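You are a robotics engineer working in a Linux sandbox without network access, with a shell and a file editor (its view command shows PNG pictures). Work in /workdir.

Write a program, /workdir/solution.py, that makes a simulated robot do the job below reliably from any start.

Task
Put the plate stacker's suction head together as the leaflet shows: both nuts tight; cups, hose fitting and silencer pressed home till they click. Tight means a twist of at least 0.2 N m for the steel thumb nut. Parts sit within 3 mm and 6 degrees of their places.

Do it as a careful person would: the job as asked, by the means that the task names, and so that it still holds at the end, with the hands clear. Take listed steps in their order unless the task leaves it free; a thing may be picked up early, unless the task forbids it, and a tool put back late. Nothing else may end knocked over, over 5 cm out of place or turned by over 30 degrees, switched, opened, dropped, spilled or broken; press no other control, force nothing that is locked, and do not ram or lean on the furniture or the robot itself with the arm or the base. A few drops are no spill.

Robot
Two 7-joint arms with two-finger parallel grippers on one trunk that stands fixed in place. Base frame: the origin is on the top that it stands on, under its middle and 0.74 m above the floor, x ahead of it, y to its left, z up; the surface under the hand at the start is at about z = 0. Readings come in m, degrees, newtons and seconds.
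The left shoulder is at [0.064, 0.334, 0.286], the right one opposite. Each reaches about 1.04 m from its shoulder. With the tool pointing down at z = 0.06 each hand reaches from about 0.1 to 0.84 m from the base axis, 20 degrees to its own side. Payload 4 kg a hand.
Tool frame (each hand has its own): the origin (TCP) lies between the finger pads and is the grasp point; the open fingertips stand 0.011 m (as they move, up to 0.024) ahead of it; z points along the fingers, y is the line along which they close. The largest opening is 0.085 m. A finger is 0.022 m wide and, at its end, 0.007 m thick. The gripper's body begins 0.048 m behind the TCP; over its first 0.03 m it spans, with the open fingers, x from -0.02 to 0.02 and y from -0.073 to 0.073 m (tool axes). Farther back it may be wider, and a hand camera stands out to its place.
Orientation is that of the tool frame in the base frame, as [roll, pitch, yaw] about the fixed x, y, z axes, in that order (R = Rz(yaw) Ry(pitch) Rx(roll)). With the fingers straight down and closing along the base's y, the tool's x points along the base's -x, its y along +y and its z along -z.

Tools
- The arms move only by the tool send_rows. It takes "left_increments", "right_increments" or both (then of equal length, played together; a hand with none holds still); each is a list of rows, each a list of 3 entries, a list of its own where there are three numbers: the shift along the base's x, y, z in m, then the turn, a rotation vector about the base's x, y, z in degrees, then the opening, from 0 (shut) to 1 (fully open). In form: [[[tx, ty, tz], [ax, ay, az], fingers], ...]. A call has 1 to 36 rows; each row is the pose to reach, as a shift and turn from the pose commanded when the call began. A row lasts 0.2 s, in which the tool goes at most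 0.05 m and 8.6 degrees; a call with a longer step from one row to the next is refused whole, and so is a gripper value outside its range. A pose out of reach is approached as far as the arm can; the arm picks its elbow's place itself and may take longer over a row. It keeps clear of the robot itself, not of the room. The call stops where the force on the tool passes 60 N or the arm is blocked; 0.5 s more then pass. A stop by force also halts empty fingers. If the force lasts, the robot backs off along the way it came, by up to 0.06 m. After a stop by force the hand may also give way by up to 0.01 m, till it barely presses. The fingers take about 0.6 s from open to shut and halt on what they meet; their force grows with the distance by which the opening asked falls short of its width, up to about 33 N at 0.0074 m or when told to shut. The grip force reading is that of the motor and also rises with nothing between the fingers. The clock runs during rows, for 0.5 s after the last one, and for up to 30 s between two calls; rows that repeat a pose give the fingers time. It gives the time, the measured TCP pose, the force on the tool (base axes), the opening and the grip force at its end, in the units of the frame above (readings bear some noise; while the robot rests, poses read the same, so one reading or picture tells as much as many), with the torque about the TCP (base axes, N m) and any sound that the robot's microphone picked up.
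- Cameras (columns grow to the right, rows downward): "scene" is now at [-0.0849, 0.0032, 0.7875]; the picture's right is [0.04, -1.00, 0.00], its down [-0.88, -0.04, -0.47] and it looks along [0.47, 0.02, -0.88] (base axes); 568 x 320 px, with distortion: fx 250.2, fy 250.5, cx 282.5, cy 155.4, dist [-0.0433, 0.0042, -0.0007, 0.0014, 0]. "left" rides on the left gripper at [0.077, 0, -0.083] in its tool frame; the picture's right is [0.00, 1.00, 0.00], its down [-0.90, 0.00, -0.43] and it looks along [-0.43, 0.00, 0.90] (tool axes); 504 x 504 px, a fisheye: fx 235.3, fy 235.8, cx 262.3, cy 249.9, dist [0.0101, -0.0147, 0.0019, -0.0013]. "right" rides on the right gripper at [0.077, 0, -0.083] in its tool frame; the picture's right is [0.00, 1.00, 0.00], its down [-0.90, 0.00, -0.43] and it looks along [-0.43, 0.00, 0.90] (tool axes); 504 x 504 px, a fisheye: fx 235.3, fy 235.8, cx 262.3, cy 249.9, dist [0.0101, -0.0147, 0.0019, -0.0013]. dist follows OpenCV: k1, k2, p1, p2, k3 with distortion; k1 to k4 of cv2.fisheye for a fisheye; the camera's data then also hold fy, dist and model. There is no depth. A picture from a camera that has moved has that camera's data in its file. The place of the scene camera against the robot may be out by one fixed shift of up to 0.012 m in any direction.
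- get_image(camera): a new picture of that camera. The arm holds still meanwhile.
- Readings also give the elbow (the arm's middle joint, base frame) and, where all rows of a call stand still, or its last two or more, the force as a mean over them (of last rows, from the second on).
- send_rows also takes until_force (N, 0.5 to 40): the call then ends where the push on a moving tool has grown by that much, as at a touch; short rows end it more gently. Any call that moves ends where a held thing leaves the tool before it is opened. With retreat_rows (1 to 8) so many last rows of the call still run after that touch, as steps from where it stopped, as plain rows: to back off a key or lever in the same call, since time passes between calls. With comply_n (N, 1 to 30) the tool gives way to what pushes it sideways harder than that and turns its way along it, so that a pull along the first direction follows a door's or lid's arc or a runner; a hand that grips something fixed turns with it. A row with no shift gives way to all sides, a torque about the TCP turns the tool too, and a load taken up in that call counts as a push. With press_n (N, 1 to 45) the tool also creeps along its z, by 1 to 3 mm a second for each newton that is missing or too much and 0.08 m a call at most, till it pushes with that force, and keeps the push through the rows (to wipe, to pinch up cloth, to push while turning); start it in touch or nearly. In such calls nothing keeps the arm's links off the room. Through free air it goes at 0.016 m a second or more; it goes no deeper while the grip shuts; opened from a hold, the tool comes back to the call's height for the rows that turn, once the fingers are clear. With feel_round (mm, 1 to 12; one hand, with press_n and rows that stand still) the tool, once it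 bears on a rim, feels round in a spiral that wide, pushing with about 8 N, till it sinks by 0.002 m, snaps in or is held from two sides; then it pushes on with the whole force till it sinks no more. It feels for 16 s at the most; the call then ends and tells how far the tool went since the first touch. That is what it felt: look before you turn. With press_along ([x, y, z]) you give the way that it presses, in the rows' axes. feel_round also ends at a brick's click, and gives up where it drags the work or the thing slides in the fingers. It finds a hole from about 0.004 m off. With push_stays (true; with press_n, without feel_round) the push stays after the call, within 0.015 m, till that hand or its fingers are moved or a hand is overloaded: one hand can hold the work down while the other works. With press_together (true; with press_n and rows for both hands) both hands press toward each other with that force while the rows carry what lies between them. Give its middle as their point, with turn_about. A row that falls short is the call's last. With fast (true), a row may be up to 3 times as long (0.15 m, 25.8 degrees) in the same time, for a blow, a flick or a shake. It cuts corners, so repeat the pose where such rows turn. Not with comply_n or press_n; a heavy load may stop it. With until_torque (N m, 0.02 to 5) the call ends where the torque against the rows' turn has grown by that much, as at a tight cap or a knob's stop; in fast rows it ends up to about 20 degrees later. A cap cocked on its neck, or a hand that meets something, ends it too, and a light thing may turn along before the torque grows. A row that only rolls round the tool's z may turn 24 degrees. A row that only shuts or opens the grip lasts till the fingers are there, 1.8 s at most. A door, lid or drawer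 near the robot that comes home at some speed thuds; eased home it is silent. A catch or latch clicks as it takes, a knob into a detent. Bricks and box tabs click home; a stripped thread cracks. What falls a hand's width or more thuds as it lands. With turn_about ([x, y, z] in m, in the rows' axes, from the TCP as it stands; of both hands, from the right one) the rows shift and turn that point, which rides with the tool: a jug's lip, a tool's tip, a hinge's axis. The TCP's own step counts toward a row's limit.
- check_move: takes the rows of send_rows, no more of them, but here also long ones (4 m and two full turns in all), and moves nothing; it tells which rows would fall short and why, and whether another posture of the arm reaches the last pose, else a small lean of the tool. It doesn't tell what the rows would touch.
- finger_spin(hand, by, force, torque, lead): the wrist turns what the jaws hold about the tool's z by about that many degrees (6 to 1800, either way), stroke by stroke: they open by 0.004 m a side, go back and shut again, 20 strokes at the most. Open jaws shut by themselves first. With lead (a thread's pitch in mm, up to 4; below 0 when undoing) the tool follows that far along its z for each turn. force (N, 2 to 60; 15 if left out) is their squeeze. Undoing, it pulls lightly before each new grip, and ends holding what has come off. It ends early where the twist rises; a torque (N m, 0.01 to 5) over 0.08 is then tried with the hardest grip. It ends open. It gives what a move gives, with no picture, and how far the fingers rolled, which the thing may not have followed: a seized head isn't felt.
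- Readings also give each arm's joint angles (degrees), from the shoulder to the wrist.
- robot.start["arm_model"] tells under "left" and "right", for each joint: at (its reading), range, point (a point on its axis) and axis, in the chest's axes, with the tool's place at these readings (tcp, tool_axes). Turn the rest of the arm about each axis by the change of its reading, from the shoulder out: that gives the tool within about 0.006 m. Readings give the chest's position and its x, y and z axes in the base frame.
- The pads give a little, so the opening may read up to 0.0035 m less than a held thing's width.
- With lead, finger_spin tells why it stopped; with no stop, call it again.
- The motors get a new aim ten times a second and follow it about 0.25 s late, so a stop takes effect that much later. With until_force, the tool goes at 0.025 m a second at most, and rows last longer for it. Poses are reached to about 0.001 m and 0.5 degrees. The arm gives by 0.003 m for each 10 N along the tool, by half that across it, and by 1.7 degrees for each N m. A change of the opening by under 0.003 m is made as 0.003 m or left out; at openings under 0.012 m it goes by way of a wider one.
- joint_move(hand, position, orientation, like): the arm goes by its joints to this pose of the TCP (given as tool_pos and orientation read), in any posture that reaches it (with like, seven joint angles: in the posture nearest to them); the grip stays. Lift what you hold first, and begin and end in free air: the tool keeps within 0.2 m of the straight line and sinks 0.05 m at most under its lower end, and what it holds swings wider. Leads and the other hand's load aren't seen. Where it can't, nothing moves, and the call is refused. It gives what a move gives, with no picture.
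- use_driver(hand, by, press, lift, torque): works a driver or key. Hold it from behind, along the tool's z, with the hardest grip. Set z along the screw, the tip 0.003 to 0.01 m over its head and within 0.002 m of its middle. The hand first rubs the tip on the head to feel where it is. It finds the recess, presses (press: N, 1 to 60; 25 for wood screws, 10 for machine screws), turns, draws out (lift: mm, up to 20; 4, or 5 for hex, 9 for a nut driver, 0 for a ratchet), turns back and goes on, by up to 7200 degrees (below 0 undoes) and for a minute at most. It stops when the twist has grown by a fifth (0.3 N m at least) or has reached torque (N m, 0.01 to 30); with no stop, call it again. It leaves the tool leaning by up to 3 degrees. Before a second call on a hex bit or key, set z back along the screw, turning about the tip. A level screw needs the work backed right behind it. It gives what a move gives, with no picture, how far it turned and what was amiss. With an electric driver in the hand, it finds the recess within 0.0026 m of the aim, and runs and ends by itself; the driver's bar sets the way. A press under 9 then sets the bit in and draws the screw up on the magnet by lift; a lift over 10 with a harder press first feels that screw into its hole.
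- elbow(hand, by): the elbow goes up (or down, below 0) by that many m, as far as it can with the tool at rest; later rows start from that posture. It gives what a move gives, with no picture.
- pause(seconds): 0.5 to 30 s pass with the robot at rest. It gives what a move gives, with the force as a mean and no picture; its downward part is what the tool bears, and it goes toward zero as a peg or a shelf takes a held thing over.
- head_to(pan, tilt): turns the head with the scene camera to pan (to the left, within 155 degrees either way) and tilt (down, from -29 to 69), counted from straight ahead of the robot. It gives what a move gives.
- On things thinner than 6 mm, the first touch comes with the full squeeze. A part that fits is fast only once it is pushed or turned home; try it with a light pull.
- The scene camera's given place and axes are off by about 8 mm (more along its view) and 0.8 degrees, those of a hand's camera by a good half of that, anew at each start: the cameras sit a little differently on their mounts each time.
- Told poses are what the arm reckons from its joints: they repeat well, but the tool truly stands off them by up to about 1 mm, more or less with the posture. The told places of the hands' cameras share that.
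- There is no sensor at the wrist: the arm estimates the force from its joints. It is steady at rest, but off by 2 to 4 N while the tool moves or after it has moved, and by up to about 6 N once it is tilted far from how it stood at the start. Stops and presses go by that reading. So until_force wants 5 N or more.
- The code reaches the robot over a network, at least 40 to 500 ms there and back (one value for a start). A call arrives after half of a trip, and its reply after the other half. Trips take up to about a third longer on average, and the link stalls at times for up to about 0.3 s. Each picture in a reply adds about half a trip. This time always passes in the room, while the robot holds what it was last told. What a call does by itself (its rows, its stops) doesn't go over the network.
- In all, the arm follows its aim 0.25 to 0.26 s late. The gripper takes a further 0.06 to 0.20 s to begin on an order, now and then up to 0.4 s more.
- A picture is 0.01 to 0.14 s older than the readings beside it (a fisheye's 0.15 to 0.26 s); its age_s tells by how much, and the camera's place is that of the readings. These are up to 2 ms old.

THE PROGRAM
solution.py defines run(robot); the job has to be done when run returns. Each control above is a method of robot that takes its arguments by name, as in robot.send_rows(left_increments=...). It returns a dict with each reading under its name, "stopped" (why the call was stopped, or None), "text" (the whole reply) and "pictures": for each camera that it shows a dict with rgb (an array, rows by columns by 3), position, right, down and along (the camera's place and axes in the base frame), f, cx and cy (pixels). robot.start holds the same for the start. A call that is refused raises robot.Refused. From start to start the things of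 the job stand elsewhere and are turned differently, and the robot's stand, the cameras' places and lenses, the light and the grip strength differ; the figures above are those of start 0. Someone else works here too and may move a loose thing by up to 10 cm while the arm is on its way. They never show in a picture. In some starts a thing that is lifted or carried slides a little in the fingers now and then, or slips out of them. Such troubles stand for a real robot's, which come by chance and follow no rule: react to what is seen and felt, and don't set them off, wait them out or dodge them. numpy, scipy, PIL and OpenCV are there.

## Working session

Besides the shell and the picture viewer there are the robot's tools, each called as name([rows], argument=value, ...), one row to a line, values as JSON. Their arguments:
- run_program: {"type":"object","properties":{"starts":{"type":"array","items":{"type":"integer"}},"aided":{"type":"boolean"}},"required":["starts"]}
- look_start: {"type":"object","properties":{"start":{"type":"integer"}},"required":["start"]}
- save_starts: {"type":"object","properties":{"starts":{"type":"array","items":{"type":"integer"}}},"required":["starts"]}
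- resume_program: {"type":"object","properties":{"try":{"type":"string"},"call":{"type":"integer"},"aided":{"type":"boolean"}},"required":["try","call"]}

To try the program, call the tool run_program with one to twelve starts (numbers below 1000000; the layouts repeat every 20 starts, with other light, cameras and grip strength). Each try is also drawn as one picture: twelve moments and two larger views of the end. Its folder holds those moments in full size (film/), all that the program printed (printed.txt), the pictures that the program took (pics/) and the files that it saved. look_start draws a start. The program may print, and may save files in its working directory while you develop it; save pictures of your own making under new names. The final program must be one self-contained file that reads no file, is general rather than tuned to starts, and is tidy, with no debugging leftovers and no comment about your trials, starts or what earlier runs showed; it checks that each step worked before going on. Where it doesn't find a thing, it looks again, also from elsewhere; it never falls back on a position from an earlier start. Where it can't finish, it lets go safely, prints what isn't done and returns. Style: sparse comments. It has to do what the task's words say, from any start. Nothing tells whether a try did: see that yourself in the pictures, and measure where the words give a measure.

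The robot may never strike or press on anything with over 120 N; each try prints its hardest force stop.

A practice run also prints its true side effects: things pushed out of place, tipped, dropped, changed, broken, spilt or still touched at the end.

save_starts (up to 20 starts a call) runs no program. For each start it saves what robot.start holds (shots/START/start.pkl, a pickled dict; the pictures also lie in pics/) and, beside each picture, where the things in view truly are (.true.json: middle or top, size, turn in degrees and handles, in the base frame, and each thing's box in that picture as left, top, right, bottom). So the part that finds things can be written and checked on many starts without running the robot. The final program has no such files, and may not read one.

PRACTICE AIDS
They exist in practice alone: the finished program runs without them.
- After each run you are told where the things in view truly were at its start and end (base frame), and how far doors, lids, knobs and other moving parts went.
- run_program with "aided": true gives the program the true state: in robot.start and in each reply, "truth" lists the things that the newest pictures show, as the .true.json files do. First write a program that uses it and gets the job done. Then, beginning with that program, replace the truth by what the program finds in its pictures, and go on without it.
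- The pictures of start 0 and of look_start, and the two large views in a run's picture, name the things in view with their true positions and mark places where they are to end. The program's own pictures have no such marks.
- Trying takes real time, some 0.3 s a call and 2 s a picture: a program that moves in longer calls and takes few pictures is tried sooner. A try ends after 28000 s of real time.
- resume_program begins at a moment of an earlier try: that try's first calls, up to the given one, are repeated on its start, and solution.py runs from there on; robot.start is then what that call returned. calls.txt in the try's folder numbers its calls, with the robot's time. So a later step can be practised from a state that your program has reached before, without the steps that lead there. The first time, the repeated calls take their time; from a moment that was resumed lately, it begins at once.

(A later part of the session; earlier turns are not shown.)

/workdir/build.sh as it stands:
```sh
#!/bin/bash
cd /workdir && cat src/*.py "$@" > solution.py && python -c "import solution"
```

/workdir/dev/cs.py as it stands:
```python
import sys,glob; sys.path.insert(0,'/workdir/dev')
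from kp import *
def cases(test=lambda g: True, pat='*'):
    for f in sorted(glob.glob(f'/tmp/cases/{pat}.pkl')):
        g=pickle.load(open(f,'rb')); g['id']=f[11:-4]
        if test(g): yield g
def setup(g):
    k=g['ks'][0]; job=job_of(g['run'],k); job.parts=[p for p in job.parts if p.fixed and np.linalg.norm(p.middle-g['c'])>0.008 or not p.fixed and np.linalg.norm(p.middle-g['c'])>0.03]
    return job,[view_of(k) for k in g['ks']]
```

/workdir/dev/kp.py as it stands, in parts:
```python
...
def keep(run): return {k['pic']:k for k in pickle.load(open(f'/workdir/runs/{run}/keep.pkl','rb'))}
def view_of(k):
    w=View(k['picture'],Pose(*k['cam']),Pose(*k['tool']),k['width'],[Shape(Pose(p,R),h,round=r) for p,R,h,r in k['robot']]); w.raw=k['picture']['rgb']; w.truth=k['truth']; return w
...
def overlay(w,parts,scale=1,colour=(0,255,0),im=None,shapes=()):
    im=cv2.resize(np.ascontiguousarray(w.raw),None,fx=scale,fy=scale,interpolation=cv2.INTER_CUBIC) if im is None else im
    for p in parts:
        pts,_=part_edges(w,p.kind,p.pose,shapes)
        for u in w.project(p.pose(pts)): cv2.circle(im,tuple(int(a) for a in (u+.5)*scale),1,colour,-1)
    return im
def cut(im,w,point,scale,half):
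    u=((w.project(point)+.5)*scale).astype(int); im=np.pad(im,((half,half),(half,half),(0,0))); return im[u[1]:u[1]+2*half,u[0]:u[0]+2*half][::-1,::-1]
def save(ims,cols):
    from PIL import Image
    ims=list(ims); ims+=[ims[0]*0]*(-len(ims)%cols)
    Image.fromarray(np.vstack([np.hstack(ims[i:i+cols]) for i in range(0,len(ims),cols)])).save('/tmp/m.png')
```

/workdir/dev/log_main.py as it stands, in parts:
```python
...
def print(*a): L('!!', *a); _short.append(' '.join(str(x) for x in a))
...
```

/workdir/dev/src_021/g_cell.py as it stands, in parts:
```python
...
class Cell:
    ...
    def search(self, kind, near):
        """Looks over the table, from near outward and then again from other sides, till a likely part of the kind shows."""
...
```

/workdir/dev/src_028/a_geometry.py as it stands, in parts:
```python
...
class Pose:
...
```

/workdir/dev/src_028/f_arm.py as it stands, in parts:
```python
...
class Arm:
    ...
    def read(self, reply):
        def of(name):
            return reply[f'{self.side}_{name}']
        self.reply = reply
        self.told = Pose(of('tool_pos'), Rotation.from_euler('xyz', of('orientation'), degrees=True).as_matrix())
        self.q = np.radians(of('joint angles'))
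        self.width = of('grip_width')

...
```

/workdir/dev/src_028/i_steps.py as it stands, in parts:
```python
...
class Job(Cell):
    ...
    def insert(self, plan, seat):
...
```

run_program(starts=[701,705,707,709,711,715,718,719,700,712,713,716], aided=true)

```text
start 701: the program ran to its end; ended at 2616 s after 859 calls; force stops 0; side effects: none; picture: runs/028_start701/film.png
truly, at the start (base frame, m): guide bush middle [0.112, 0.015, 0.016], turned -148.0 degrees; plunger stem middle [0.294, 0.103, 0.039], turned -90.0 degrees; guide bush middle [0.166, -0.242, 0.016], turned 144.0 degrees; plunger stem middle [0.294, 0.061, 0.039], turned -90.0 degrees; guide bush middle [0.248, 0.175, 0.016], turned -37.0 degrees; plunger stem middle [0.294, 0.019, 0.039], turned -90.0 degrees; guide bush middle [0.387, -0.179, 0.016], turned -23.0 degrees; plunger stem middle [0.294, -0.023, 0.039], turned -90.0 degrees; dust filter middle [0.472, -0.493, 0.019], turned -94.0 degrees; keeper plate middle [0.39, 0.02, 0.015], turned -90.0 degrees; suction cup middle [0.26, -0.455, 0.031], turned -96.0 degrees; suction cup middle [0.248, -0.499, 0.031], turned -90.0 degrees; suction cup middle [0.248, -0.541, 0.031], turned -90.0 degrees; suction cup middle [0.248, -0.583, 0.031], turned -90.0 degrees; steel thumb nut middle [0.484, -0.419, 0.008], turned -74.0 degrees; steel thumb nut middle [0.277, -0.666, 0.008], turned 83.0 degrees
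truly, at the end (base frame, m): guide bush middle [0.273, -0.204, 0.045], turned -180.0 degrees; plunger stem middle [0.273, -0.204, 0.068], turned -75.0 degrees; keeper plate middle [0.289, -0.24, 0.069], turned -90.0 degrees; suction cup middle [0.273, -0.275, 0.102], turned -13.0 degrees; suction cup middle [0.307, -0.203, 0.102], turned 15.0 degrees; suction cup middle [0.307, -0.276, 0.102], turned -106.0 degrees; suction cup middle [0.273, -0.204, 0.102], turned 120.0 degrees; steel thumb nut middle [0.29, -0.162, 0.08], turned -18.0 degrees; steel thumb nut middle [0.29, -0.318, 0.08], turned 107.0 degrees; hose fitting middle [0.29, -0.121, 0.058], turned -69.0 degrees; silencer middle [0.29, -0.359, 0.062], turned 0.0 degrees; small positive plate middle [0.305, 0.728, 0.058], turned 90.0 degrees
silencer: it slipped out of the fingers
The suction head is assembled. | t 2616 calls 858 real 2857 cpu 334
lost None

start 705: the program ran to its end; ended at 2671 s after 1026 calls; force stops 0; side effects: none; picture: runs/028_start705/film.png
truly, at the start (base frame, m): guide bush middle [0.189, 0.161, 0.016], turned -175.0 degrees; plunger stem middle [0.294, 0.403, 0.039], turned -90.0 degrees; guide bush middle [0.332, 0.464, 0.016], turned 125.0 degrees; plunger stem middle [0.294, 0.361, 0.039], turned -90.0 degrees; guide bush middle [0.373, 0.122, 0.016], turned -31.0 degrees; plunger stem middle [0.294, 0.319, 0.039], turned -90.0 degrees; guide bush middle [0.379, 0.191, 0.016], turned 37.0 degrees; plunger stem middle [0.294, 0.277, 0.039], turned -90.0 degrees; dust filter middle [0.482, -0.187, 0.019], turned 21.0 degrees; keeper plate middle [0.39, 0.32, 0.015], turned -90.0 degrees; suction cup middle [0.248, -0.157, 0.031],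 turned -90.0 degrees; suction cup middle [0.248, -0.199, 0.031], turned -90.0 degrees; suction cup middle [0.248, -0.241, 0.031], turned -90.0 degrees; suction cup middle [0.248, -0.283, 0.031], turned -90.0 degrees; steel thumb nut middle [0.478, 0.072, 0.008], turned -40.0 degrees; steel thumb nut middle [0.406, -0.028, 0.008], turned -64.0 degrees
truly, at the end (base frame, m): plunger stem middle [0.274, 0.023, 0.068], turned -120.0 degrees; plunger stem middle [0.274, 0.096, 0.068], turned -45.0 degrees; plunger stem middle [0.307, 0.023, 0.068], turned -25.0 degrees; plunger stem middle [0.308, 0.096, 0.068], turned -119.0 degrees; keeper plate middle [0.29, 0.06, 0.069], turned -90.0 degrees; suction cup middle [0.308, 0.096, 0.102], turned -121.0 degrees; suction cup middle [0.295, 0.083, 0.084], turned 170.0 degrees; suction cup middle [0.307, 0.023, 0.102], turned -105.0 degrees; suction cup middle [0.274, 0.096, 0.102], turned -62.0 degrees; steel thumb nut middle [0.29, -0.018, 0.08], turned 59.0 degrees; steel thumb nut middle [0.29, 0.138, 0.08], turned -93.0 degrees; hose fitting middle [0.29, 0.179, 0.058], turned 67.0 degrees; silencer middle [0.29, -0.059, 0.062], turned -90.0 degrees
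silencer: it slipped out of the fingers
The suction head is assembled. | t 2671 calls 1024 real 3217 cpu 686
lost ['suction cup']

start 707: the program ran to its end; ended at 3120 s after 1217 calls; force stops 0; side effects: none; picture: runs/028_start707/film.png
truly, at the start (base frame, m): guide bush middle [0.12, -0.14, 0.009], turned 109.0 degrees; plunger stem middle [0.194, 0.103, 0.039], turned -90.0 degrees; guide bush middle [-0.005, -0.084, 0.016], turned 87.0 degrees; plunger stem middle [0.194, 0.061, 0.039], turned -90.0 degrees; guide bush middle [0.141, -0.219, 0.024], turned -82.0 degrees; plunger stem middle [0.194, 0.019, 0.039], turned -90.0 degrees; guide bush middle [0.054, -0.195, 0.016], turned -111.0 degrees; plunger stem middle [0.194, -0.023, 0.039], turned -90.0 degrees; dust filter middle [0.324, -0.168, 0.019], turned 148.0 degrees; keeper plate middle [0.29, 0.02, 0.015], turned -90.0 degrees; suction cup middle [0.166, -0.455, 0.031], turned -92.0 degrees; suction cup middle [0.148, -0.499, 0.031], turned -90.0 degrees; suction cup middle [0.148, -0.541, 0.031], turned -90.0 degrees; suction cup middle [0.162, -0.586, 0.031], turned -86.0 degrees; steel thumb nut middle [-0.009, -0.229, 0.008], turned 27.0 degrees; steel thumb nut middle [0.059, -0.588, 0.008], turned -114.0 degrees
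truly, at the end (base frame, m): guide bush middle [0.207, -0.276, 0.045], turned 158.0 degrees; keeper plate middle [0.189, -0.24, 0.07], turned -90.0 degrees; suction cup middle [0.207, -0.204, 0.102], turned 44.0 degrees; suction cup middle [0.207, -0.276, 0.102], turned 30.0 degrees; suction cup middle [0.172, -0.205, 0.102], turned -30.0 degrees; suction cup middle [0.173, -0.277, 0.102], turned -171.0 degrees; steel thumb nut middle [0.19, -0.162, 0.08], turned -82.0 degrees; steel thumb nut middle [0.059, -0.588, 0.008], turned -114.0 degrees; hose fitting middle [0.19, -0.121, 0.058], turned 157.0 degrees; silencer middle [0.19, -0.359, 0.062], turned -25.0 degrees
hose fitting: it slipped out of the fingers
The suction head is assembled. | t 3120 calls 1217 real 3394 cpu 564
lost ['thumb nut']

start 709: the program ran to its end; ended at 2102 s after 746 calls; force stops 0; side effects: none; picture: runs/028_start709/film.png
truly, at the start (base frame, m): guide bush middle [0.14, -0.097, 0.016], turned 140.0 degrees; plunger stem middle [0.294, 0.153, 0.039], turned -90.0 degrees; guide bush middle [0.457, -0.05, 0.016], turned -79.0 degrees; plunger stem middle [0.294, 0.111, 0.039], turned -90.0 degrees; guide bush middle [0.181, 0.022, 0.016], turned -90.0 degrees; plunger stem middle [0.294, 0.069, 0.039], turned -90.0 degrees; guide bush middle [0.135, 0.093, 0.016], turned -84.0 degrees; plunger stem middle [0.294, 0.027, 0.039], turned -90.0 degrees; dust filter middle [0.331, -0.597, 0.019], turned -136.0 degrees; keeper plate middle [0.39, 0.07, 0.015], turned -90.0 degrees; suction cup middle [0.248, -0.407, 0.031], turned -90.0 degrees; suction cup middle [0.248, -0.449, 0.031], turned -90.0 degrees; suction cup middle [0.248, -0.491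, 0.031], turned -90.0 degrees; suction cup middle [0.248, -0.533, 0.031], turned -90.0 degrees; steel thumb nut middle [0.448, -0.502, 0.008], turned -111.0 degrees; steel thumb nut middle [0.408, -0.343, 0.008], turned 25.0 degrees
truly, at the end (base frame, m): plunger stem middle [0.273, -0.226, 0.068], turned -180.0 degrees; plunger stem middle [0.273, -0.154, 0.068], turned -150.0 degrees; guide bush middle [0.273, -0.154, 0.045], turned -22.0 degrees; plunger stem middle [0.307, -0.226, 0.068], turned -150.0 degrees; guide bush middle [0.273, -0.226, 0.045], turned -173.0 degrees; dust filter middle [0.289, -0.19, 0.047], turned -110.0 degrees; keeper plate middle [0.29, -0.19, 0.069], turned -91.0 degrees; suction cup middle [0.308, -0.154, 0.102], turned 0.0 degrees; suction cup middle [0.307, -0.226, 0.102], turned -15.0 degrees; suction cup middle [0.273, -0.154, 0.102], turned 30.0 degrees; suction cup middle [0.273, -0.226, 0.102], turned -30.0 degrees; steel thumb nut middle [0.29, -0.268, 0.08], turned -120.0 degrees; steel thumb nut middle [0.29, -0.112, 0.08], turned 84.0 degrees; hose fitting middle [0.29, -0.071, 0.058], turned -52.0 degrees; silencer middle [0.29, -0.309, 0.062], turned -136.0 degrees
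silencer: it slipped out of the fingers
The suction head is assembled. | t 2101 calls 741 real 2153 cpu 231
lost None

start 711: the program ran to its end; ended at 2001 s after 743 calls; force stops 0; side effects: none; picture: runs/028_start711/film.png
truly, at the start (base frame, m): guide bush middle [0.058, 0.255, 0.016], turned 179.0 degrees; plunger stem middle [0.244, 0.353, 0.039], turned -90.0 degrees; guide bush middle [0.309, 0.05, 0.009], turned -88.0 degrees; plunger stem middle [0.244, 0.311, 0.039], turned -90.0 degrees; guide bush middle [0.143, 0.12, 0.016], turned -44.0 degrees; plunger stem middle [0.244, 0.269, 0.039], turned -90.0 degrees; guide bush middle [0.42, 0.114, 0.016], turned -135.0 degrees; plunger stem middle [0.244, 0.227, 0.039], turned -90.0 degrees; dust filter middle [0.049, -0.245, 0.019], turned -127.0 degrees; keeper plate middle [0.34, 0.27, 0.015], turned -90.0 degrees; suction cup middle [0.198, -0.207, 0.031], turned -90.0 degrees; suction cup middle [0.198, -0.249, 0.031], turned -90.0 degrees; suction cup middle [0.198, -0.291, 0.031], turned -90.0 degrees; suction cup middle [0.198, -0.333, 0.031], turned -90.0 degrees; steel thumb nut middle [0.392, -0.012, 0.008], turned 166.0 degrees; steel thumb nut middle [0.403, -0.338, 0.008], turned -130.0 degrees
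truly, at the end (base frame, m): keeper plate middle [0.239, 0.01, 0.069], turned -90.0 degrees; suction cup middle [0.257, 0.046, 0.102], turned -105.0 degrees; suction cup middle [0.257, -0.026, 0.102], turned -45.0 degrees; suction cup middle [0.223, 0.046, 0.102], turned -155.0 degrees; suction cup middle [0.223, -0.026, 0.102], turned -30.0 degrees; steel thumb nut middle [0.24, 0.088, 0.08], turned 132.0 degrees; steel thumb nut middle [0.24, -0.068, 0.08], turned -108.0 degrees; hose fitting middle [0.24, 0.129, 0.058], turned 53.0 degrees; silencer middle [0.24, -0.109, 0.062], turned 149.0 degrees
silencer: it slipped out of the fingers
The suction head is assembled. | t 2001 calls 739 real 2129 cpu 218
lost None

start 715: the program ran to its end; ended at 2256 s after 825 calls; force stops 0; side effects: none; picture: runs/028_start715/film.png
truly, at the start (base frame, m): guide bush middle [0.296, 0.362, 0.016], turned -100.0 degrees; plunger stem middle [0.244, 0.253, 0.039], turned -90.0 degrees; guide bush middle [0.436, 0.161, 0.016], turned 174.0 degrees; plunger stem middle [0.244, 0.211, 0.039], turned -90.0 degrees; guide bush middle [0.319, -0.019, 0.016], turned -127.0 degrees; plunger stem middle [0.244, 0.169, 0.039], turned -90.0 degrees; guide bush middle [0.357, -0.147, 0.016], turned -21.0 degrees; plunger stem middle [0.244, 0.127, 0.039], turned -90.0 degrees; dust filter middle [0.377, -0.236, 0.019], turned -179.0 degrees; keeper plate middle [0.34, 0.17, 0.015], turned -90.0 degrees; suction cup middle [0.198, -0.307, 0.031], turned -90.0 degrees; suction cup middle [0.198, -0.349, 0.031], turned -90.0 degrees; suction cup middle [0.198, -0.391, 0.031], turned -90.0 degrees; suction cup middle [0.198, -0.433, 0.031], turned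 -90.0 degrees; steel thumb nut middle [0.078, -0.249, 0.008], turned 123.0 degrees; steel thumb nut middle [0.388, -0.393, 0.008], turned 174.0 degrees
truly, at the end (base frame, m): plunger stem middle [0.223, -0.126, 0.068], turned -45.0 degrees; plunger stem middle [0.223, -0.055, 0.068], turned -60.0 degrees; guide bush middle [0.257, -0.127, 0.045], turned 98.0 degrees; plunger stem middle [0.257, -0.126, 0.068], turned -149.0 degrees; guide bush middle [0.257, -0.054, 0.045], turned 23.0 degrees; plunger stem middle [0.257, -0.055, 0.068], turned -121.0 degrees; keeper plate middle [0.239, -0.09, 0.069], turned -90.0 degrees; suction cup middle [0.257, -0.055, 0.102], turned -120.0 degrees; suction cup middle [0.257, -0.126, 0.102], turned 75.0 degrees; suction cup middle [0.223, -0.055, 0.102], turned -75.0 degrees; suction cup middle [0.223, -0.126, 0.102], turned -93.0 degrees; steel thumb nut middle [0.24, -0.012, 0.08], turned -76.0 degrees; steel thumb nut middle [0.24, -0.168, 0.08], turned 175.0 degrees; hose fitting middle [0.24, 0.029, 0.058], turned 68.0 degrees; silencer middle [0.24, -0.209, 0.062], turned 120.0 degrees; red bus bar middle [0.16, 0.93, 0.008], turned -90.0 degrees
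silencer: it slipped out of the fingers
The suction head is assembled. | t 2256 calls 825 real 2417 cpu 299
lost None

start 718: the program ran to its end; ended at 1961 s after 777 calls; force stops 0; side effects: none; picture: runs/028_start718/film.png
truly, at the start (base frame, m): guide bush middle [0.057, 0.579, 0.016], turned 154.0 degrees; plunger stem middle [0.244, 0.553, 0.039], turned -90.0 degrees; guide bush middle [0.515, 0.428, 0.016], turned -5.0 degrees; plunger stem middle [0.244, 0.511, 0.039], turned -90.0 degrees; guide bush middle [0.119, 0.219, 0.016], turned -118.0 degrees; plunger stem middle [0.244, 0.469, 0.039], turned -90.0 degrees; guide bush middle [0.114, 0.162, 0.016], turned -18.0 degrees; plunger stem middle [0.244, 0.427, 0.039], turned -90.0 degrees; dust filter middle [0.077, 0.048, 0.019], turned 0.0 degrees; keeper plate middle [0.34, 0.47, 0.015], turned -90.0 degrees; suction cup middle [0.198, -0.007, 0.031], turned -90.0 degrees; suction cup middle [0.198, -0.049, 0.031], turned -90.0 degrees; suction cup middle [0.198, -0.091, 0.031], turned -90.0 degrees; suction cup middle [0.222, -0.135, 0.031], turned -83.0 degrees; steel thumb nut middle [0.117, -0.166, 0.008], turned 21.0 degrees; steel thumb nut middle [0.305, -0.113, 0.008], turned -171.0 degrees
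truly, at the end (base frame, m): plunger stem middle [0.223, 0.175, 0.068], turned -105.0 degrees; guide bush middle [0.257, 0.246, 0.045], turned 172.0 degrees; plunger stem middle [0.257, 0.174, 0.068], turned -165.0 degrees; guide bush middle [0.257, 0.174, 0.045], turned -53.0 degrees; plunger stem middle [0.257, 0.246, 0.068], turned -135.0 degrees; keeper plate middle [0.24, 0.211, 0.069], turned 90.0 degrees; suction cup middle [0.257, 0.246, 0.102], turned -30.0 degrees; suction cup middle [0.257, 0.174, 0.102], turned -75.0 degrees; suction cup middle [0.223, 0.247, 0.102], turned -117.0 degrees; suction cup middle [0.223, 0.175, 0.102], turned -10.0 degrees; steel thumb nut middle [0.24, 0.132, 0.08], turned -123.0 degrees; steel thumb nut middle [0.24, 0.288, 0.08], turned 176.0 degrees; hose fitting middle [0.24, 0.329, 0.058], turned -158.0 degrees; silencer middle [0.24, 0.091, 0.062], turned -60.0 degrees
hose fitting: it slipped out of the fingers
The suction head is assembled. | t 1961 calls 776 real 2100 cpu 224
lost None

start 719: the program ran to its end; ended at 2252 s after 897 calls; force stops 0; side effects: none; picture: runs/028_start719/film.png
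truly, at the start (base frame, m): guide bush middle [0.306, -0.093, 0.024], turned 84.0 degrees; plunger stem middle [0.294, 0.103, 0.039], turned -90.0 degrees; guide bush middle [0.102, -0.158, 0.016], turned 100.0 degrees; plunger stem middle [0.294, 0.061, 0.039], turned -90.0 degrees; guide bush middle [0.104, 0.093, 0.016], turned -83.0 degrees; plunger stem middle [0.294, 0.019, 0.039], turned -90.0 degrees; guide bush middle [0.176, -0.089, 0.016], turned 0.0 degrees; plunger stem middle [0.294, -0.023, 0.039], turned -90.0 degrees; dust filter middle [0.194, -0.704, 0.019], turned 109.0 degrees; keeper plate middle [0.39, 0.02, 0.015], turned -90.0 degrees; suction cup middle [0.248, -0.457, 0.031], turned -90.0 degrees; suction cup middle [0.248, -0.499, 0.031], turned -90.0 degrees; suction cup middle [0.248, -0.541, 0.031], turned -90.0 degrees; suction cup middle [0.248, -0.583, 0.031], turned -90.0 degrees; steel thumb nut middle [0.19, -0.37, 0.008], turned 20.0 degrees; steel thumb nut middle [0.177, -0.61, 0.008], turned 153.0 degrees
truly, at the end (base frame, m): plunger stem middle [0.273, -0.204, 0.068], turned -90.0 degrees; guide bush middle [0.273, -0.204, 0.045], turned 128.0 degrees; keeper plate middle [0.29, -0.24, 0.069], turned 90.0 degrees; suction cup middle [0.307, -0.276, 0.102], turned 30.0 degrees; suction cup middle [0.307, -0.203, 0.102], turned -75.0 degrees; suction cup middle [0.273, -0.204, 0.102], turned -15.0 degrees; suction cup middle [0.274, -0.276, 0.102], turned -15.0 degrees; steel thumb nut middle [0.29, -0.162, 0.08], turned -95.0 degrees; steel thumb nut middle [0.29, -0.318, 0.08], turned 145.0 degrees; hose fitting middle [0.29, -0.121, 0.058], turned 66.0 degrees; silencer middle [0.29, -0.359, 0.062], turned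 -43.0 degrees; small positive plate middle [0.305, 0.728, 0.058], turned 90.0 degrees
thumb nut: it slipped out of the fingers
The suction head is assembled. | t 2252 calls 895 real 2344 cpu 247
lost None

start 700: the program ran to its end; ended at 2317 s after 887 calls; force stops 0; side effects: none; picture: runs/028_start700/film.png
truly, at the start (base frame, m): guide bush middle [0.324, 0.254, 0.009], turned -140.0 degrees; plunger stem middle [0.294, 0.203, 0.039], turned -90.0 degrees; guide bush middle [0.381, -0.035, 0.016], turned 134.0 degrees; plunger stem middle [0.294, 0.161, 0.039], turned -90.0 degrees; guide bush middle [0.137, 0.033, 0.016], turned 156.0 degrees; plunger stem middle [0.294, 0.119, 0.039], turned -90.0 degrees; guide bush middle [0.277, 0.3, 0.016], turned -57.0 degrees; plunger stem middle [0.294, 0.077, 0.039], turned -90.0 degrees; dust filter middle [0.406, -0.159, 0.019], turned 51.0 degrees; keeper plate middle [0.39, 0.12, 0.015], turned -90.0 degrees; suction cup middle [0.248, -0.357, 0.031], turned -90.0 degrees; suction cup middle [0.248, -0.399, 0.031], turned -90.0 degrees; suction cup middle [0.248, -0.441, 0.031], turned -90.0 degrees; suction cup middle [0.248, -0.483, 0.031], turned -90.0 degrees; steel thumb nut middle [0.116, -0.448, 0.008], turned -152.0 degrees; steel thumb nut middle [0.402, -0.34, 0.008], turned -108.0 degrees
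truly, at the end (base frame, m): plunger stem middle [0.272, -0.175, 0.068], turned 164.0 degrees; guide bush middle [0.307, -0.176, 0.045], turned 129.0 degrees; plunger stem middle [0.307, -0.177, 0.068], turned -60.0 degrees; keeper plate middle [0.289, -0.14, 0.069], turned -90.0 degrees; suction cup middle [0.307, -0.104, 0.102], turned -90.0 degrees; suction cup middle [0.307, -0.177, 0.102], turned -150.0 degrees; suction cup middle [0.273, -0.105, 0.102], turned 180.0 degrees; suction cup middle [0.272, -0.175, 0.102], turned 87.0 degrees; steel thumb nut middle [0.29, -0.218, 0.08], turned -165.0 degrees; steel thumb nut middle [0.29, -0.062, 0.08], turned -3.0 degrees; hose fitting middle [0.29, -0.021, 0.058], turned 172.0 degrees; silencer middle [0.29, -0.259, 0.062], turned -89.0 degrees
silencer: it slipped out of the fingers
The suction head is assembled. | t 2317 calls 886 real 2571 cpu 321
lost None

start 712: the program ran to its end; ended at 2451 s after 945 calls; force stops 0; side effects: none; picture: runs/028_start712/film.png
truly, at the start (base frame, m): guide bush middle [0.167, 0.268, 0.016], turned -122.0 degrees; plunger stem middle [0.294, 0.303, 0.039], turned -90.0 degrees; guide bush middle [0.159, 0.165, 0.016], turned -128.0 degrees; plunger stem middle [0.294, 0.261, 0.039], turned -90.0 degrees; guide bush middle [0.448, 0.4, 0.016], turned 133.0 degrees; plunger stem middle [0.294, 0.219, 0.039], turned -90.0 degrees; guide bush middle [0.402, -0.002, 0.016], turned -92.0 degrees; plunger stem middle [0.294, 0.177, 0.039], turned -90.0 degrees; dust filter middle [0.195, -0.093, 0.019], turned -38.0 degrees; keeper plate middle [0.39, 0.22, 0.015], turned -90.0 degrees; suction cup middle [0.248, -0.257, 0.031], turned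 -90.0 degrees; suction cup middle [0.248, -0.299, 0.031], turned -90.0 degrees; suction cup middle [0.248, -0.341, 0.031], turned -90.0 degrees; suction cup middle [0.248, -0.383, 0.031], turned -90.0 degrees; steel thumb nut middle [0.383, -0.137, 0.008], turned 171.0 degrees; steel thumb nut middle [0.457, -0.222, 0.008], turned -39.0 degrees
truly, at the end (base frame, m): guide bush middle [0.273, -0.004, 0.045], turned -167.0 degrees; plunger stem middle [0.273, -0.076, 0.068], turned -60.0 degrees; plunger stem middle [0.273, -0.004, 0.068], turned -135.0 degrees; guide bush middle [0.273, -0.076, 0.045], turned 51.0 degrees; plunger stem middle [0.307, -0.075, 0.068], turned -150.0 degrees; keeper plate middle [0.29, -0.04, 0.069], turned -90.0 degrees; suction cup middle [0.307, -0.005, 0.102], turned -32.0 degrees; suction cup middle [0.307, -0.075, 0.102], turned -45.0 degrees; suction cup middle [0.273, -0.004, 0.102], turned -135.0 degrees; suction cup middle [0.273, -0.076, 0.102], turned -30.0 degrees; steel thumb nut middle [0.29, 0.038, 0.08], turned 100.0 degrees; steel thumb nut middle [0.29, -0.118, 0.08], turned -167.0 degrees; hose fitting middle [0.29, 0.079, 0.058], turned 142.0 degrees; silencer middle [0.29, -0.159, 0.062], turned -60.0 degrees
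silencer: it slipped out of the fingers
The suction head is assembled. | t 2451 calls 945 real 2557 cpu 305
lost None

start 713: the program ran to its end; ended at 2334 s after 820 calls; force stops 0; side effects: none; picture: runs/028_start713/film.png
truly, at the start (base frame, m): guide bush middle [0.486, 0.179, 0.016], turned -75.0 degrees; plunger stem middle [0.294, 0.303, 0.039], turned -90.0 degrees; guide bush middle [0.411, -0.094, 0.016], turned -79.0 degrees; plunger stem middle [0.294, 0.261, 0.039], turned -90.0 degrees; guide bush middle [0.321, 0.376, 0.016], turned 103.0 degrees; plunger stem middle [0.294, 0.219, 0.039], turned -90.0 degrees; guide bush middle [0.133, 0.258, 0.016], turned -148.0 degrees; plunger stem middle [0.294, 0.177, 0.039], turned -90.0 degrees; dust filter middle [0.333, -0.5, 0.019], turned 23.0 degrees; keeper plate middle [0.39, 0.22, 0.015], turned -90.0 degrees; suction cup middle [0.248, -0.257, 0.031], turned -90.0 degrees; suction cup middle [0.248, -0.299, 0.031], turned -90.0 degrees; suction cup middle [0.248, -0.341, 0.031], turned -90.0 degrees; suction cup middle [0.248, -0.383, 0.031], turned -90.0 degrees; steel thumb nut middle [0.195, -0.167, 0.008], turned -33.0 degrees; steel thumb nut middle [0.384, -0.221, 0.008], turned -112.0 degrees
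truly, at the end (base frame, m): plunger stem middle [0.273, -0.004, 0.068], turned -90.0 degrees; guide bush middle [0.273, -0.076, 0.045], turned -20.0 degrees; guide bush middle [0.273, -0.004, 0.045], turned -136.0 degrees; dust filter middle [0.289, -0.041, 0.047], turned -62.0 degrees; keeper plate middle [0.29, -0.039, 0.069], turned -91.0 degrees; suction cup middle [0.307, -0.004, 0.102], turned -45.0 degrees; suction cup middle [0.307, -0.075, 0.102], turned 60.0 degrees; suction cup middle [0.273, -0.004, 0.102], turned -45.0 degrees; suction cup middle [0.273, -0.076, 0.102], turned 0.0 degrees; steel thumb nut middle [0.29, -0.118, 0.08], turned -153.0 degrees; steel thumb nut middle [0.29, 0.038, 0.08], turned -80.0 degrees; hose fitting middle [0.29, 0.079, 0.058], turned 52.0 degrees; silencer middle [0.29, -0.159, 0.062], turned -120.0 degrees
silencer: it slipped out of the fingers
The suction head is assembled. | t 2334 calls 820 real 2596 cpu 331
lost None

start 716: the program ran to its end; ended at 2431 s after 1078 calls; force stops 0; side effects: none; picture: runs/028_start716/film.png
truly, at the start (base frame, m): guide bush middle [0.344, 0.343, 0.016], turned 1.0 degrees; plunger stem middle [0.294, 0.303, 0.039], turned -90.0 degrees; guide bush middle [0.098, 0.243, 0.016], turned 53.0 degrees; plunger stem middle [0.294, 0.261, 0.039], turned -90.0 degrees; guide bush middle [0.332, 0.21, 0.016], turned -4.0 degrees; plunger stem middle [0.294, 0.219, 0.039], turned -90.0 degrees; guide bush middle [0.123, -0.093, 0.016], turned -31.0 degrees; plunger stem middle [0.294, 0.177, 0.039], turned -90.0 degrees; dust filter middle [0.327, -0.336, 0.019], turned -74.0 degrees; keeper plate middle [0.39, 0.22, 0.015], turned -90.0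 degrees; suction cup middle [0.248, -0.257, 0.031], turned -90.0 degrees; suction cup middle [0.248, -0.299, 0.031], turned -90.0 degrees; suction cup middle [0.248, -0.341, 0.031], turned -90.0 degrees; suction cup middle [0.248, -0.383, 0.031], turned -90.0 degrees; steel thumb nut middle [0.458, -0.21, 0.008], turned 164.0 degrees; steel thumb nut middle [0.198, -0.248, 0.008], turned -40.0 degrees
truly, at the end (base frame, m): guide bush middle [0.273, -0.076, 0.045], turned 129.0 degrees; plunger stem middle [0.307, -0.076, 0.068], turned -59.0 degrees; keeper plate middle [0.29, -0.04, 0.07], turned -90.0 degrees; suction cup middle [0.307, -0.004, 0.102], turned -105.0 degrees; suction cup middle [0.307, -0.076, 0.102], turned -80.0 degrees; suction cup middle [0.273, -0.004, 0.102], turned -135.0 degrees; suction cup middle [0.274, -0.076, 0.102], turned -30.0 degrees; steel thumb nut middle [0.523, -0.061, 0.012], turned 90.0 degrees; steel thumb nut middle [0.29, 0.038, 0.08], turned -93.0 degrees; hose fitting middle [0.29, 0.079, 0.058], turned 68.0 degrees; silencer middle [0.29, -0.159, 0.062], turned -140.0 degrees
silencer: it slipped out of the fingers
The suction head is assembled. | t 2431 calls 1071 real 2699 cpu 398
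lost ['thumb nut']
```

```bash
cd /workdir; grep -c "## DROP" runs/028*/log.txt | tr '\n' ' '; grep -h '^!!' runs/028*/log.txt | cut -c1-70 | sort | uniq -c | sort -rn; python - <<'EOF'
import re,subprocess
for run in ('028_start705',):
    L=open(f'/workdir/runs/{run}/log.txt').read().split('\n== ')
    for i,s in enumerate(L):
        if 'FAILED' in s:
            out=[l for l in s.split('\n') if not re.match(r'  c\d+ t\d+ . send_rows  p.* w[\d.]+ $',l)]
            print('\n'.join(l.replace('truth-belief','T')[:170] for l in out[:75]))
EOF
```

```text
runs/028_start700/log.txt:8 runs/028_start701/log.txt:7 runs/028_start705/log.txt:9 runs/028_start707/log.txt:8 runs/028_start709/log.txt:6 runs/028_start711/log.txt:5 runs/028_start712/log.txt:9 runs/028_start713/log.txt:8 runs/028_start715/log.txt:8 runs/028_start716/log.txt:8 runs/028_start718/log.txt:6 runs/028_start719/log.txt:6      25 !! thumb nut: it slipped out of the fingers
     14 !! suction cup: it slipped out of the fingers
     13 !! plunger stem: it slipped out of the fingers
     13 !! guide bush: it slipped out of the fingers
     12 !! dust filter: it slipped out of the fingers
     12 !! The suction head is assembled.
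     10 !! silencer: it slipped out of the fingers
      6 !! suction cup: there is no way to take it
      6 !! hose fitting: it slipped out of the fingers
      5 !! keeper plate: it slipped out of the fingers
      4 !! suction cup: none was found that can be taken
      2 !! thumb nut: it is upside down and finds no thread
      2 !! guide bush: the fingers did not close on it
      1 !! thumb nut: none was found that can be taken
      1 !! thumb nut: it is not on the thread
      1 !! suction cup: it is not where it was seen
      1 !! guide bush: it is not where it was seen
      1 !! guide bush: it did not go in
      1 !! dust filter: the fingers did not close on it
      1 !! dust filter: it is not in its seat
      1 !! dust filter: it did not go in
suction cup [-17.0, -36.0, 91.0] cpu 278
  c800 pic 152 left
   scanned [-16.8, -36.1, 0.0] [(' cup', [5.0, 23.0, 84.0])]
  c802 pic 153 left
  c804 pic 154 left
  c806 pic 155 left
   examined suction cup [5.5, 23.6, 84.2] -> ('suction cup', [5.5, 23.6, 84.2], 'tilt', 73, '') T [-0.6, -0.4, -0.2] tilt 78
   plan None
!! suction cup: none was found that can be taken
  c809 pic 156 left
   scanned [41.7, 44.8, 0.0] [(' cup', [6.0, 24.0, 84.0])]
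   plan None
  c811 pic 157 left
  c813 pic 158 left
  c815 pic 159 left
   examined suction cup [5.3, 22.9, 84.4] -> ('suction cup', [5.3, 22.9, 84.1], 'tilt', 73, '') T [-0.4, 0.4, -0.1] tilt 78
   plan left drag tilt 25 short 0.0 low -9.3 open 0 cost 1.2 onward 20.0 to [-91.4, 7.5, 81.0] [ 0.  -1.   0.3]
  c818 pic 160 left
   measured suction cup [4.5, 23.5, 84.5] tilt 74 share 0.64  T [0.4, -0.3, -0.5] tilt 78
   plan None
!! suction cup: there is no way to take it
  c822 pic 161 left
   shows False 0.22 [0.0, -0.3, -0.4] T [33.7, -0.7, 0.0] tilt 0
  c824 pic 162 left
   scanned [4.6, 6.7, 0.0] [(' cup', [6.0, 24.0, 84.0])]
  c826 pic 163 left
  c828 pic 164 left
  c830 pic 165 left
   examined suction cup [6.0, 23.2, 84.1] -> ('suction cup', [5.9, 23.2, 84.0], 'tilt', 73, '') T [-1.0, 0.0, -0.0] tilt 78
   plan None
!! suction cup: none was found that can be taken
  c833 pic 166 left
   scanned [41.9, 45.2, 0.0] [(' cup', [6.0, 23.0, 84.0])]
   plan None
  c835 pic 167 left
  c837 pic 168 left
  c839 pic 169 left
   examined suction cup [4.5, 23.0, 84.3] -> ('suction cup', [4.5, 23.0, 84.1], 'tilt', 73, '') T [0.5, 0.2, -0.1] tilt 78
   plan left drag tilt 25 short 0.0 low -9.3 open 0 cost 2.7 onward 20.0 to [-92.3, 7.7, 81.0] [ 0.  -1.   0.3]
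  c842 pic 170 left
   measured suction cup [4.5, 23.0, 84.4] tilt 73 share 0.59  T [0.4, 0.2, -0.4] tilt 78
   plan None
!! suction cup: there is no way to take it
  c846 pic 171 left
   shows False 0.18 [0.1, 0.0, -0.1] T [33.7, -0.7, 0.0] tilt 0
  c848 pic 172 left
   scanned [4.1, 7.0, 0.0] [(' cup', [6.0, 23.0, 84.0])]
  c850 pic 173 left
  c852 pic 174 left
  c854 pic 175 left
   examined suction cup [5.2, 23.5, 84.1] -> ('suction cup', [5.2, 23.5, 84.1], 'tilt', 73, '') T [-0.3, -0.2, -0.1] tilt 78
   plan None
!! suction cup: none was found that can be taken
  c857 pic 176 left
   scanned [41.4, 44.7, 0.0] [(' cup', [5.0, 24.0, 84.0])]
   plan None
  c859 pic 177 left
  c861 pic 178 left
  c863 pic 179 left
   examined suction cup [4.2, 23.3, 84.1] -> ('suction cup', [4.2, 23.3, 84.1], 'tilt', 74, '') T [0.8, -0.0, -0.1] tilt 78
   plan left drag tilt 25 short 0.0 low -9.3 open 0 cost 4.2 onward 20.0 to [-92.6, 7.9, 81.1] [ 0.  -1.   0.3]
  c866 pic 180 left
   measured suction cup [4.9, 23.1, 84.3] tilt 74 share 0.66  T [0.1, 0.1, -0.3] tilt 78
   plan None
!! suction cup: there is no way to take it
  c870 pic 181 left
   shows False 0.2 [0.1, 0.1, 0.1] T [33.7, -0.7, 0.0] tilt 0
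  c872 pic 182 left
   scanned [4.0, 6.7, 0.0] [(' cup', [5.0, 22.0, 84.0])]
  c874 pic 183 left
  c876 pic 184 left
  c878 pic 185 left
   examined suction cup [4.9, 23.8, 84.1] -> ('suction cup', [4.9, 23.8, 84.1], 'tilt', 73, '') T [-0.0, -0.6, -0.1] tilt 78
   plan left drag tilt 25 short 0.0 low -9.3 open 0 cost 6.0 onward 20.0 to [-92.0, 8.5, 81.0] [ 0.  -1.   0.3]
  c881 pic 186 left
```

```bash
cd /workdir; cat > dev/sec.py <<'EOF'
import re,sys
run,pat=sys.argv[1:3]; a=int(sys.argv[3]); b=int(sys.argv[4])
for s in open(f'/workdir/runs/{run}/log.txt').read().split('\n== '):
    if re.search(pat,s):
        out=[l for l in s.split('\n') if not re.match(r'  c\d+ t\d+ . send_rows  p.* w[\d.]+ $',l)]
        txt=''
        for l in out[a:b]:
            m=re.match(r'  c\d+ pic (\d+) (.)',l)
            txt+=f' #{m[1]}{m[2]}' if m else '\n'+l.replace('truth-belief','T').replace(', ',' ').replace('.0 ',' ').replace("'",'')[:170].strip()
        print(txt)
EOF
python dev/sec.py 028_start707 FAILED 0 60; echo; python dev/sec.py 028_start716 FAILED 0 70; python dev/sec.py 028_start705 'DROP suction' 0 40 | head -40
```

```text
thumb nut [0 -78 80.0] cpu 189 #95l #96r #97r #98r
examined thumb nut [-36.4 -319.4 32.4] -> None T [-93.8 -29 -24.4] tilt 0
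scanned [0.3 -78 0.0] [] #99r #100r #101r #102r
examined thumb nut [22.2 -90.7 64.7] -> None T [-21.4 168.3 15.3] tilt 0
scanned [0.4 -100 0.0] [] #103r
scanned [-139.6 -100.6 0.0] [] #104r #105r #106r #107r
examined thumb nut [380.2 -215.5 12.7] -> None T [-379.4 293.1 67.3] tilt 0
scanned [150.4 -99.4 0.0] [] #108r
scanned [-0.4 100 0.0] [] #109r #110r #111r #112r
examined thumb nut [-43.6 -225.7 27.2] -> None T [-86.6 -122.7 -19.2] tilt 0
scanned [1.3 -300 0.0] [] #113r
scanned [-140.4 99.4 0.0] [] #114r
scanned [149.6 100.6 0.0] [] #115r #116r #117r #118r
examined thumb nut [-3.1 -214.6 27.2] -> None T [-127.1 -133.8 -19.2] tilt 0
scanned [-138.7 -300.6 0.0] [] #119r
scanned [151.3 -299.4 0.0] [] #120r
scanned [-299.6 -101.3 0.0] [] #121r
scanned [300.4 -98.7 0.0] [] #122r
scanned [-300.4 98.7 0.0] [] #123r
scanned [299.6 101.3 0.0] [] #124r
scanned [-298.7 -301.2 0.0] [] #125r
scanned [301.2 -298.7 0.0] [] #126r
scanned [-1.3 300 0.0] [] #127r
scanned [-141.3 299.4 0.0] [] #128r
scanned [148.7 300.6 0.0] [] #129r


thumb nut [0 -78 80.0] cpu 211
plan left seat tilt 0 short 0 low 4.5 open 39 cost 0.2 #106l
measured thumb nut [168.5 -170.6 7.4] tilt 0 share 0.89  T [0.2 0.9 0.6] tilt 0
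plan left seat tilt 0 short 0 low 4.5 open 39 cost 0.1
c629 t1427 l send_rows {until_force: 10} p[168.4 -170.7 28.4] F[2 -0 -0.0] w39.2
## DROP thumb nut 0.75 [42.8 -112.8 132.7]
!! thumb nut: it slipped out of the fingers #107l
shows False 0.12 [-0.5 -0.2 -1.1] T [0.8 156.3 -0.5] tilt 0
shows False 0.07 [0 0.1 -0.1] T [0.8 156.3 -4.0] tilt 0
shows False 0.07 [0.1 -0.2 -0.1] T [0.8 156.3 -7.5] tilt 0 #108l
scanned [42.7 -112.9 0.0] [] #109l
scanned [42.7 -112.9 0.0] [] #110l
scanned [-0.1 -100 0.0] [] #111l
scanned [149.9 -100.1 0.0] [] #112l
scanned [-140.1 -99.9 0.0] [] #113l
scanned [-0.2 -300 0.0] [] #114l
scanned [149.8 -300.1 0.0] [] #115l
scanned [0.1 100 0.0] [] #116l
scanned [150.1 99.9 0.0] [] #117l
scanned [299.9 -100.2 0.0] [( nut [237 -22 8.0])] #118l #119l #120l
examined thumb nut [237.2 -22.1 7.7] -> (thumb nut [232.8 -21.6 12.3] tilt 90 ) T [-0 1 -0.3] tilt 90
plan left drag tilt 25 short 0 low -9.3 open 0 cost 1.1 onward 20 to [162.5 -4.9 12.3] [ 1.  0. -0.] #121l
measured thumb nut [232 -21.9 12.4] tilt 90 share 0.77  T [0.7 1.2 -0.4] tilt 90
plan left drag tilt 25 short 0 low -9.3 open 0 cost 0.6 onward 20 to [161.7 -5.1 12.4] [ 1.  0. -0.]
c671 t1529 l send_rows {until_force: 8} p[207.8 -22.7 37.5] F[0 0 1.0] w0 {stopped: stopped in row 13 (left hand): F}
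c673 t1534 l send_rows {until_force: 25} p[144.1 -4.2 36.4] F[0 0 -0.0] w0 #122l
scanned [161.7 -5.1 0.0] [] #123l
scanned [149.9 -100.1 0.0] [] #124l
scanned [150.1 99.9 0.0] [] #125l #126l #127r #128r
examined thumb nut [233.3 -24.7 12.7] -> (thumb nut [236.8 -22.6 10.0] tilt 22 askew) T [-3.1 1.9 2.0] tilt 90
scanned [299.9 -100.2 0.0] [( nut [237 -23 10.0])]
plan None #129r #130r #131r
examined thumb nut [235.7 -23.3 9.4] -> (thumb nut [231.9 -21.7 12.8] tilt 90 ) T [1.8 1 -0.8] tilt 90
plan right drag tilt 25 short 0 low -9.3 open 0 cost 1 onward 20 to [161.6 -5 12.8] [ 1.  0. -0.] #132r
measured thumb nut [232.4 -21.6 12.6] tilt 90 share 0.78  T [1.4 0.9 -0.6] tilt 90
plan right drag tilt 25 short 0 low -9.3 open 0 cost 0.7 onward 20 to [162.1 -4.8 12.7] [ 1.  0. -0.]
c706 t1629 r send_rows {until_force: 8} p[207.9 -21.4 37.4] F[0 -1 2.0] w0 {stopped: stopped in row 13 (right hand): F}
c708 t1634 r send_rows {until_force: 25} p[145.3 -5 35.9] F[2 -0 1.0] w0 #133r
scanned [162.1 -4.8 0.0] [] #134r
scanned [149.9 -100.1 0.0] []
## FAILED thumb nut

suction cup [17 36 91.0] cpu 177
plan left seat tilt 0 short 0 low 13 open 42 cost 0.1 #121l
measured suction cup [-42.1 -217.6 31.5] tilt 0 share 0.69  T [0 0.8 -0.5] tilt 0
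plan left seat tilt 0 short 0 low 13 open 42 cost 0.1
c664 t1573 l send_rows {until_force: 10} p[-42.4 -217.4 57.1] F[0 -2 2.0] w41.6
## DROP suction cup 0.5 [-42.3 -218.9 158.4]
c669 t1579 l send_rows  p[-42.5 -218.7 157.3] F[-1 -2 -1.0] w49.2 {heard: thud}
!! suction cup: it slipped out of the fingers #122l
scanned [-42.5 -218.8 0.0] [( cup [-42 -258 31.0]) ( cup [-41 -302 31.0]) ( cup [-41 -343 31.0]) ( cup [-46 -234 31.0])] #123l #124l #125l
examined suction cup [-46.1 -235.3 31.3] -> (suction cup [-46 -235.2 31.2] tilt 74 ) T [-0.1 0.5 -0.2] tilt 72
plan left stage tilt 45 short 0 low 3.5 open 41 cost 2 onward 0.2 to [124.8 25.8 0.0] [0. 0. 1.] #126l
measured suction cup [-45.8 -235.4 31.6] tilt 74 share 0.67  T [-0.3 0.6 -0.6] tilt 72
plan left stage tilt 45 short 0 low 4.2 open 41 cost 1.8 onward 0.2 to [124.8 25.8 0.0] [0. 0. 1.]
c686 t1635 l send_rows {until_force: 10} p[-44.9 -248.8 49.3] F[-0 -2 -1.0] w41.6
c693 t1654 l send_rows {until_force: 6} p[132 36.8 29.5] F[2 -1 1.0] w26.1 {stopped: stopped in row 11 (left hand): F} #127l #128l #129l
examined suction cup [124.8 25.3 11.0] -> (suction cup [124.8 25.3 11.0] tilt 0 ) T [0.1 0.9 0.0] tilt 0
plan left seat tilt 0 short 0 low 13 open 42 cost 0.1 #130l
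measured suction cup [125.3 25.5 11.0] tilt 0 share 0.46  T [-0.4 0.7 0.0] tilt 0
plan left seat tilt 0 short 0 low 13 open 42 cost 0.1
c709 t1687 l send_rows {until_force: 10} p[124.9 25.3 37.1] F[1 -2 0.0] w41.6 #131l
in hand T [-0.8 0.4 -0.6] tilt 2
c716 t1697 l send_rows {until_force: 8} p[17 35.2 129.5] F[1 -2 1.0] w27.7 {stopped: stopped in row 8 (left hand): F}
left 1.6
c717 t1698 l send_rows {press_n: 12} p[17.2 35.3 129.0] F[1 -2 11.0] w27.7
c718 t1700 l send_rows {press_n: 18} p[17.5 34.8 128.1] F[0 -1 18.0] w27.7 {heard: snap} #132l
shows True 0.5 [0.6 0.4 0.6] T [1.2 0.1 0.0] tilt 0

suction cup [-17 36 91.0] cpu 222
plan left seat tilt 0 short 0 low 13 open 42 cost 0.3 #141l
measured suction cup [-42.8 -343.2 30.9] tilt 0 share 0.58  T [0.8 0.4 0.1] tilt 0
plan left seat tilt 0 short 0 low 13 open 42 cost 0.2
c759 t1769 l send_rows {until_force: 10} p[-42.9 -343 56.6] F[1 -1 1.0] w42.2
## DROP suction cup 0.91 [-16.5 35.4 175.6]
!! suction cup: it slipped out of the fingers #142l
shows False 0.42 [0.7 1.1 0.9] T [1.2 0.3 2.0] tilt 0 #143l #144l #145l #146l
examined suction cup [-14.6 36.1 110.7] -> (suction cup [-15.7 36.8 104.7] tilt 1 askew) T [-0.4 -0.6 -0.7] tilt 0
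scanned [-16.5 35.4 0.0] [( cup [5 23 84.0]) ( cup [-16 37 105.0])] #147l #148l #149l
examined suction cup [4.8 23 84.2] -> (suction cup [4.7 23.1 84.1] tilt 73 ) T [0.2 0.1 -0.1] tilt 78
plan left drag tilt 25 short 0 low -9.3 open 0 cost 1.2 onward 20 to [-91.6 7.7 81.0] [-0.  -1.   0.3] #150l
```

```bash
cd /workdir; ./build.sh; cat > dev/show.py <<'EOF'
"""show.py RUN x y z(mm station) scale half pic pic ..."""
import sys; sys.path.insert(0,'/workdir/dev')
from cs import *
ims=[]
for spec in sys.argv[1:]:
    run,xyz,pics=spec.split(':'); ks=keep(run); 
    for n in map(int,pics.split(',')):
        k=ks[n]; v=view_of(k); c=Pose(*k['station'])(np.array(list(map(float,xyz.split(','))))*1e-3)
        ims.append(cut(overlay(v,[],3),v,c,3,160))
save(ims,4)
EOF
python dev/show.py 028_start705:5,23,84:152,154,155,160 028_start716:233,-21,12:118,119,120,121 028_start707:-131,-348,8:109,113,119,125
```

```text
Traceback (most recent call last):
  File "/workdir/dev/show.py", line 10, in <module>
    save(ims,4)
    ~~~~^^^^^^^
  File "/workdir/dev/kp.py", line 32, in save
    Image.fromarray(np.vstack([np.hstack(ims[i:i+cols]) for i in range(0,len(ims),cols)])).save('/tmp/m.png')
                               ~~~~~~~~~^^^^^^^^^^^^^^^
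ValueError: all the input array dimensions except for the concatenation axis must match exactly, but along dimension 0, the array at index 0 has size 320 and the array at index 3 has size 0
```

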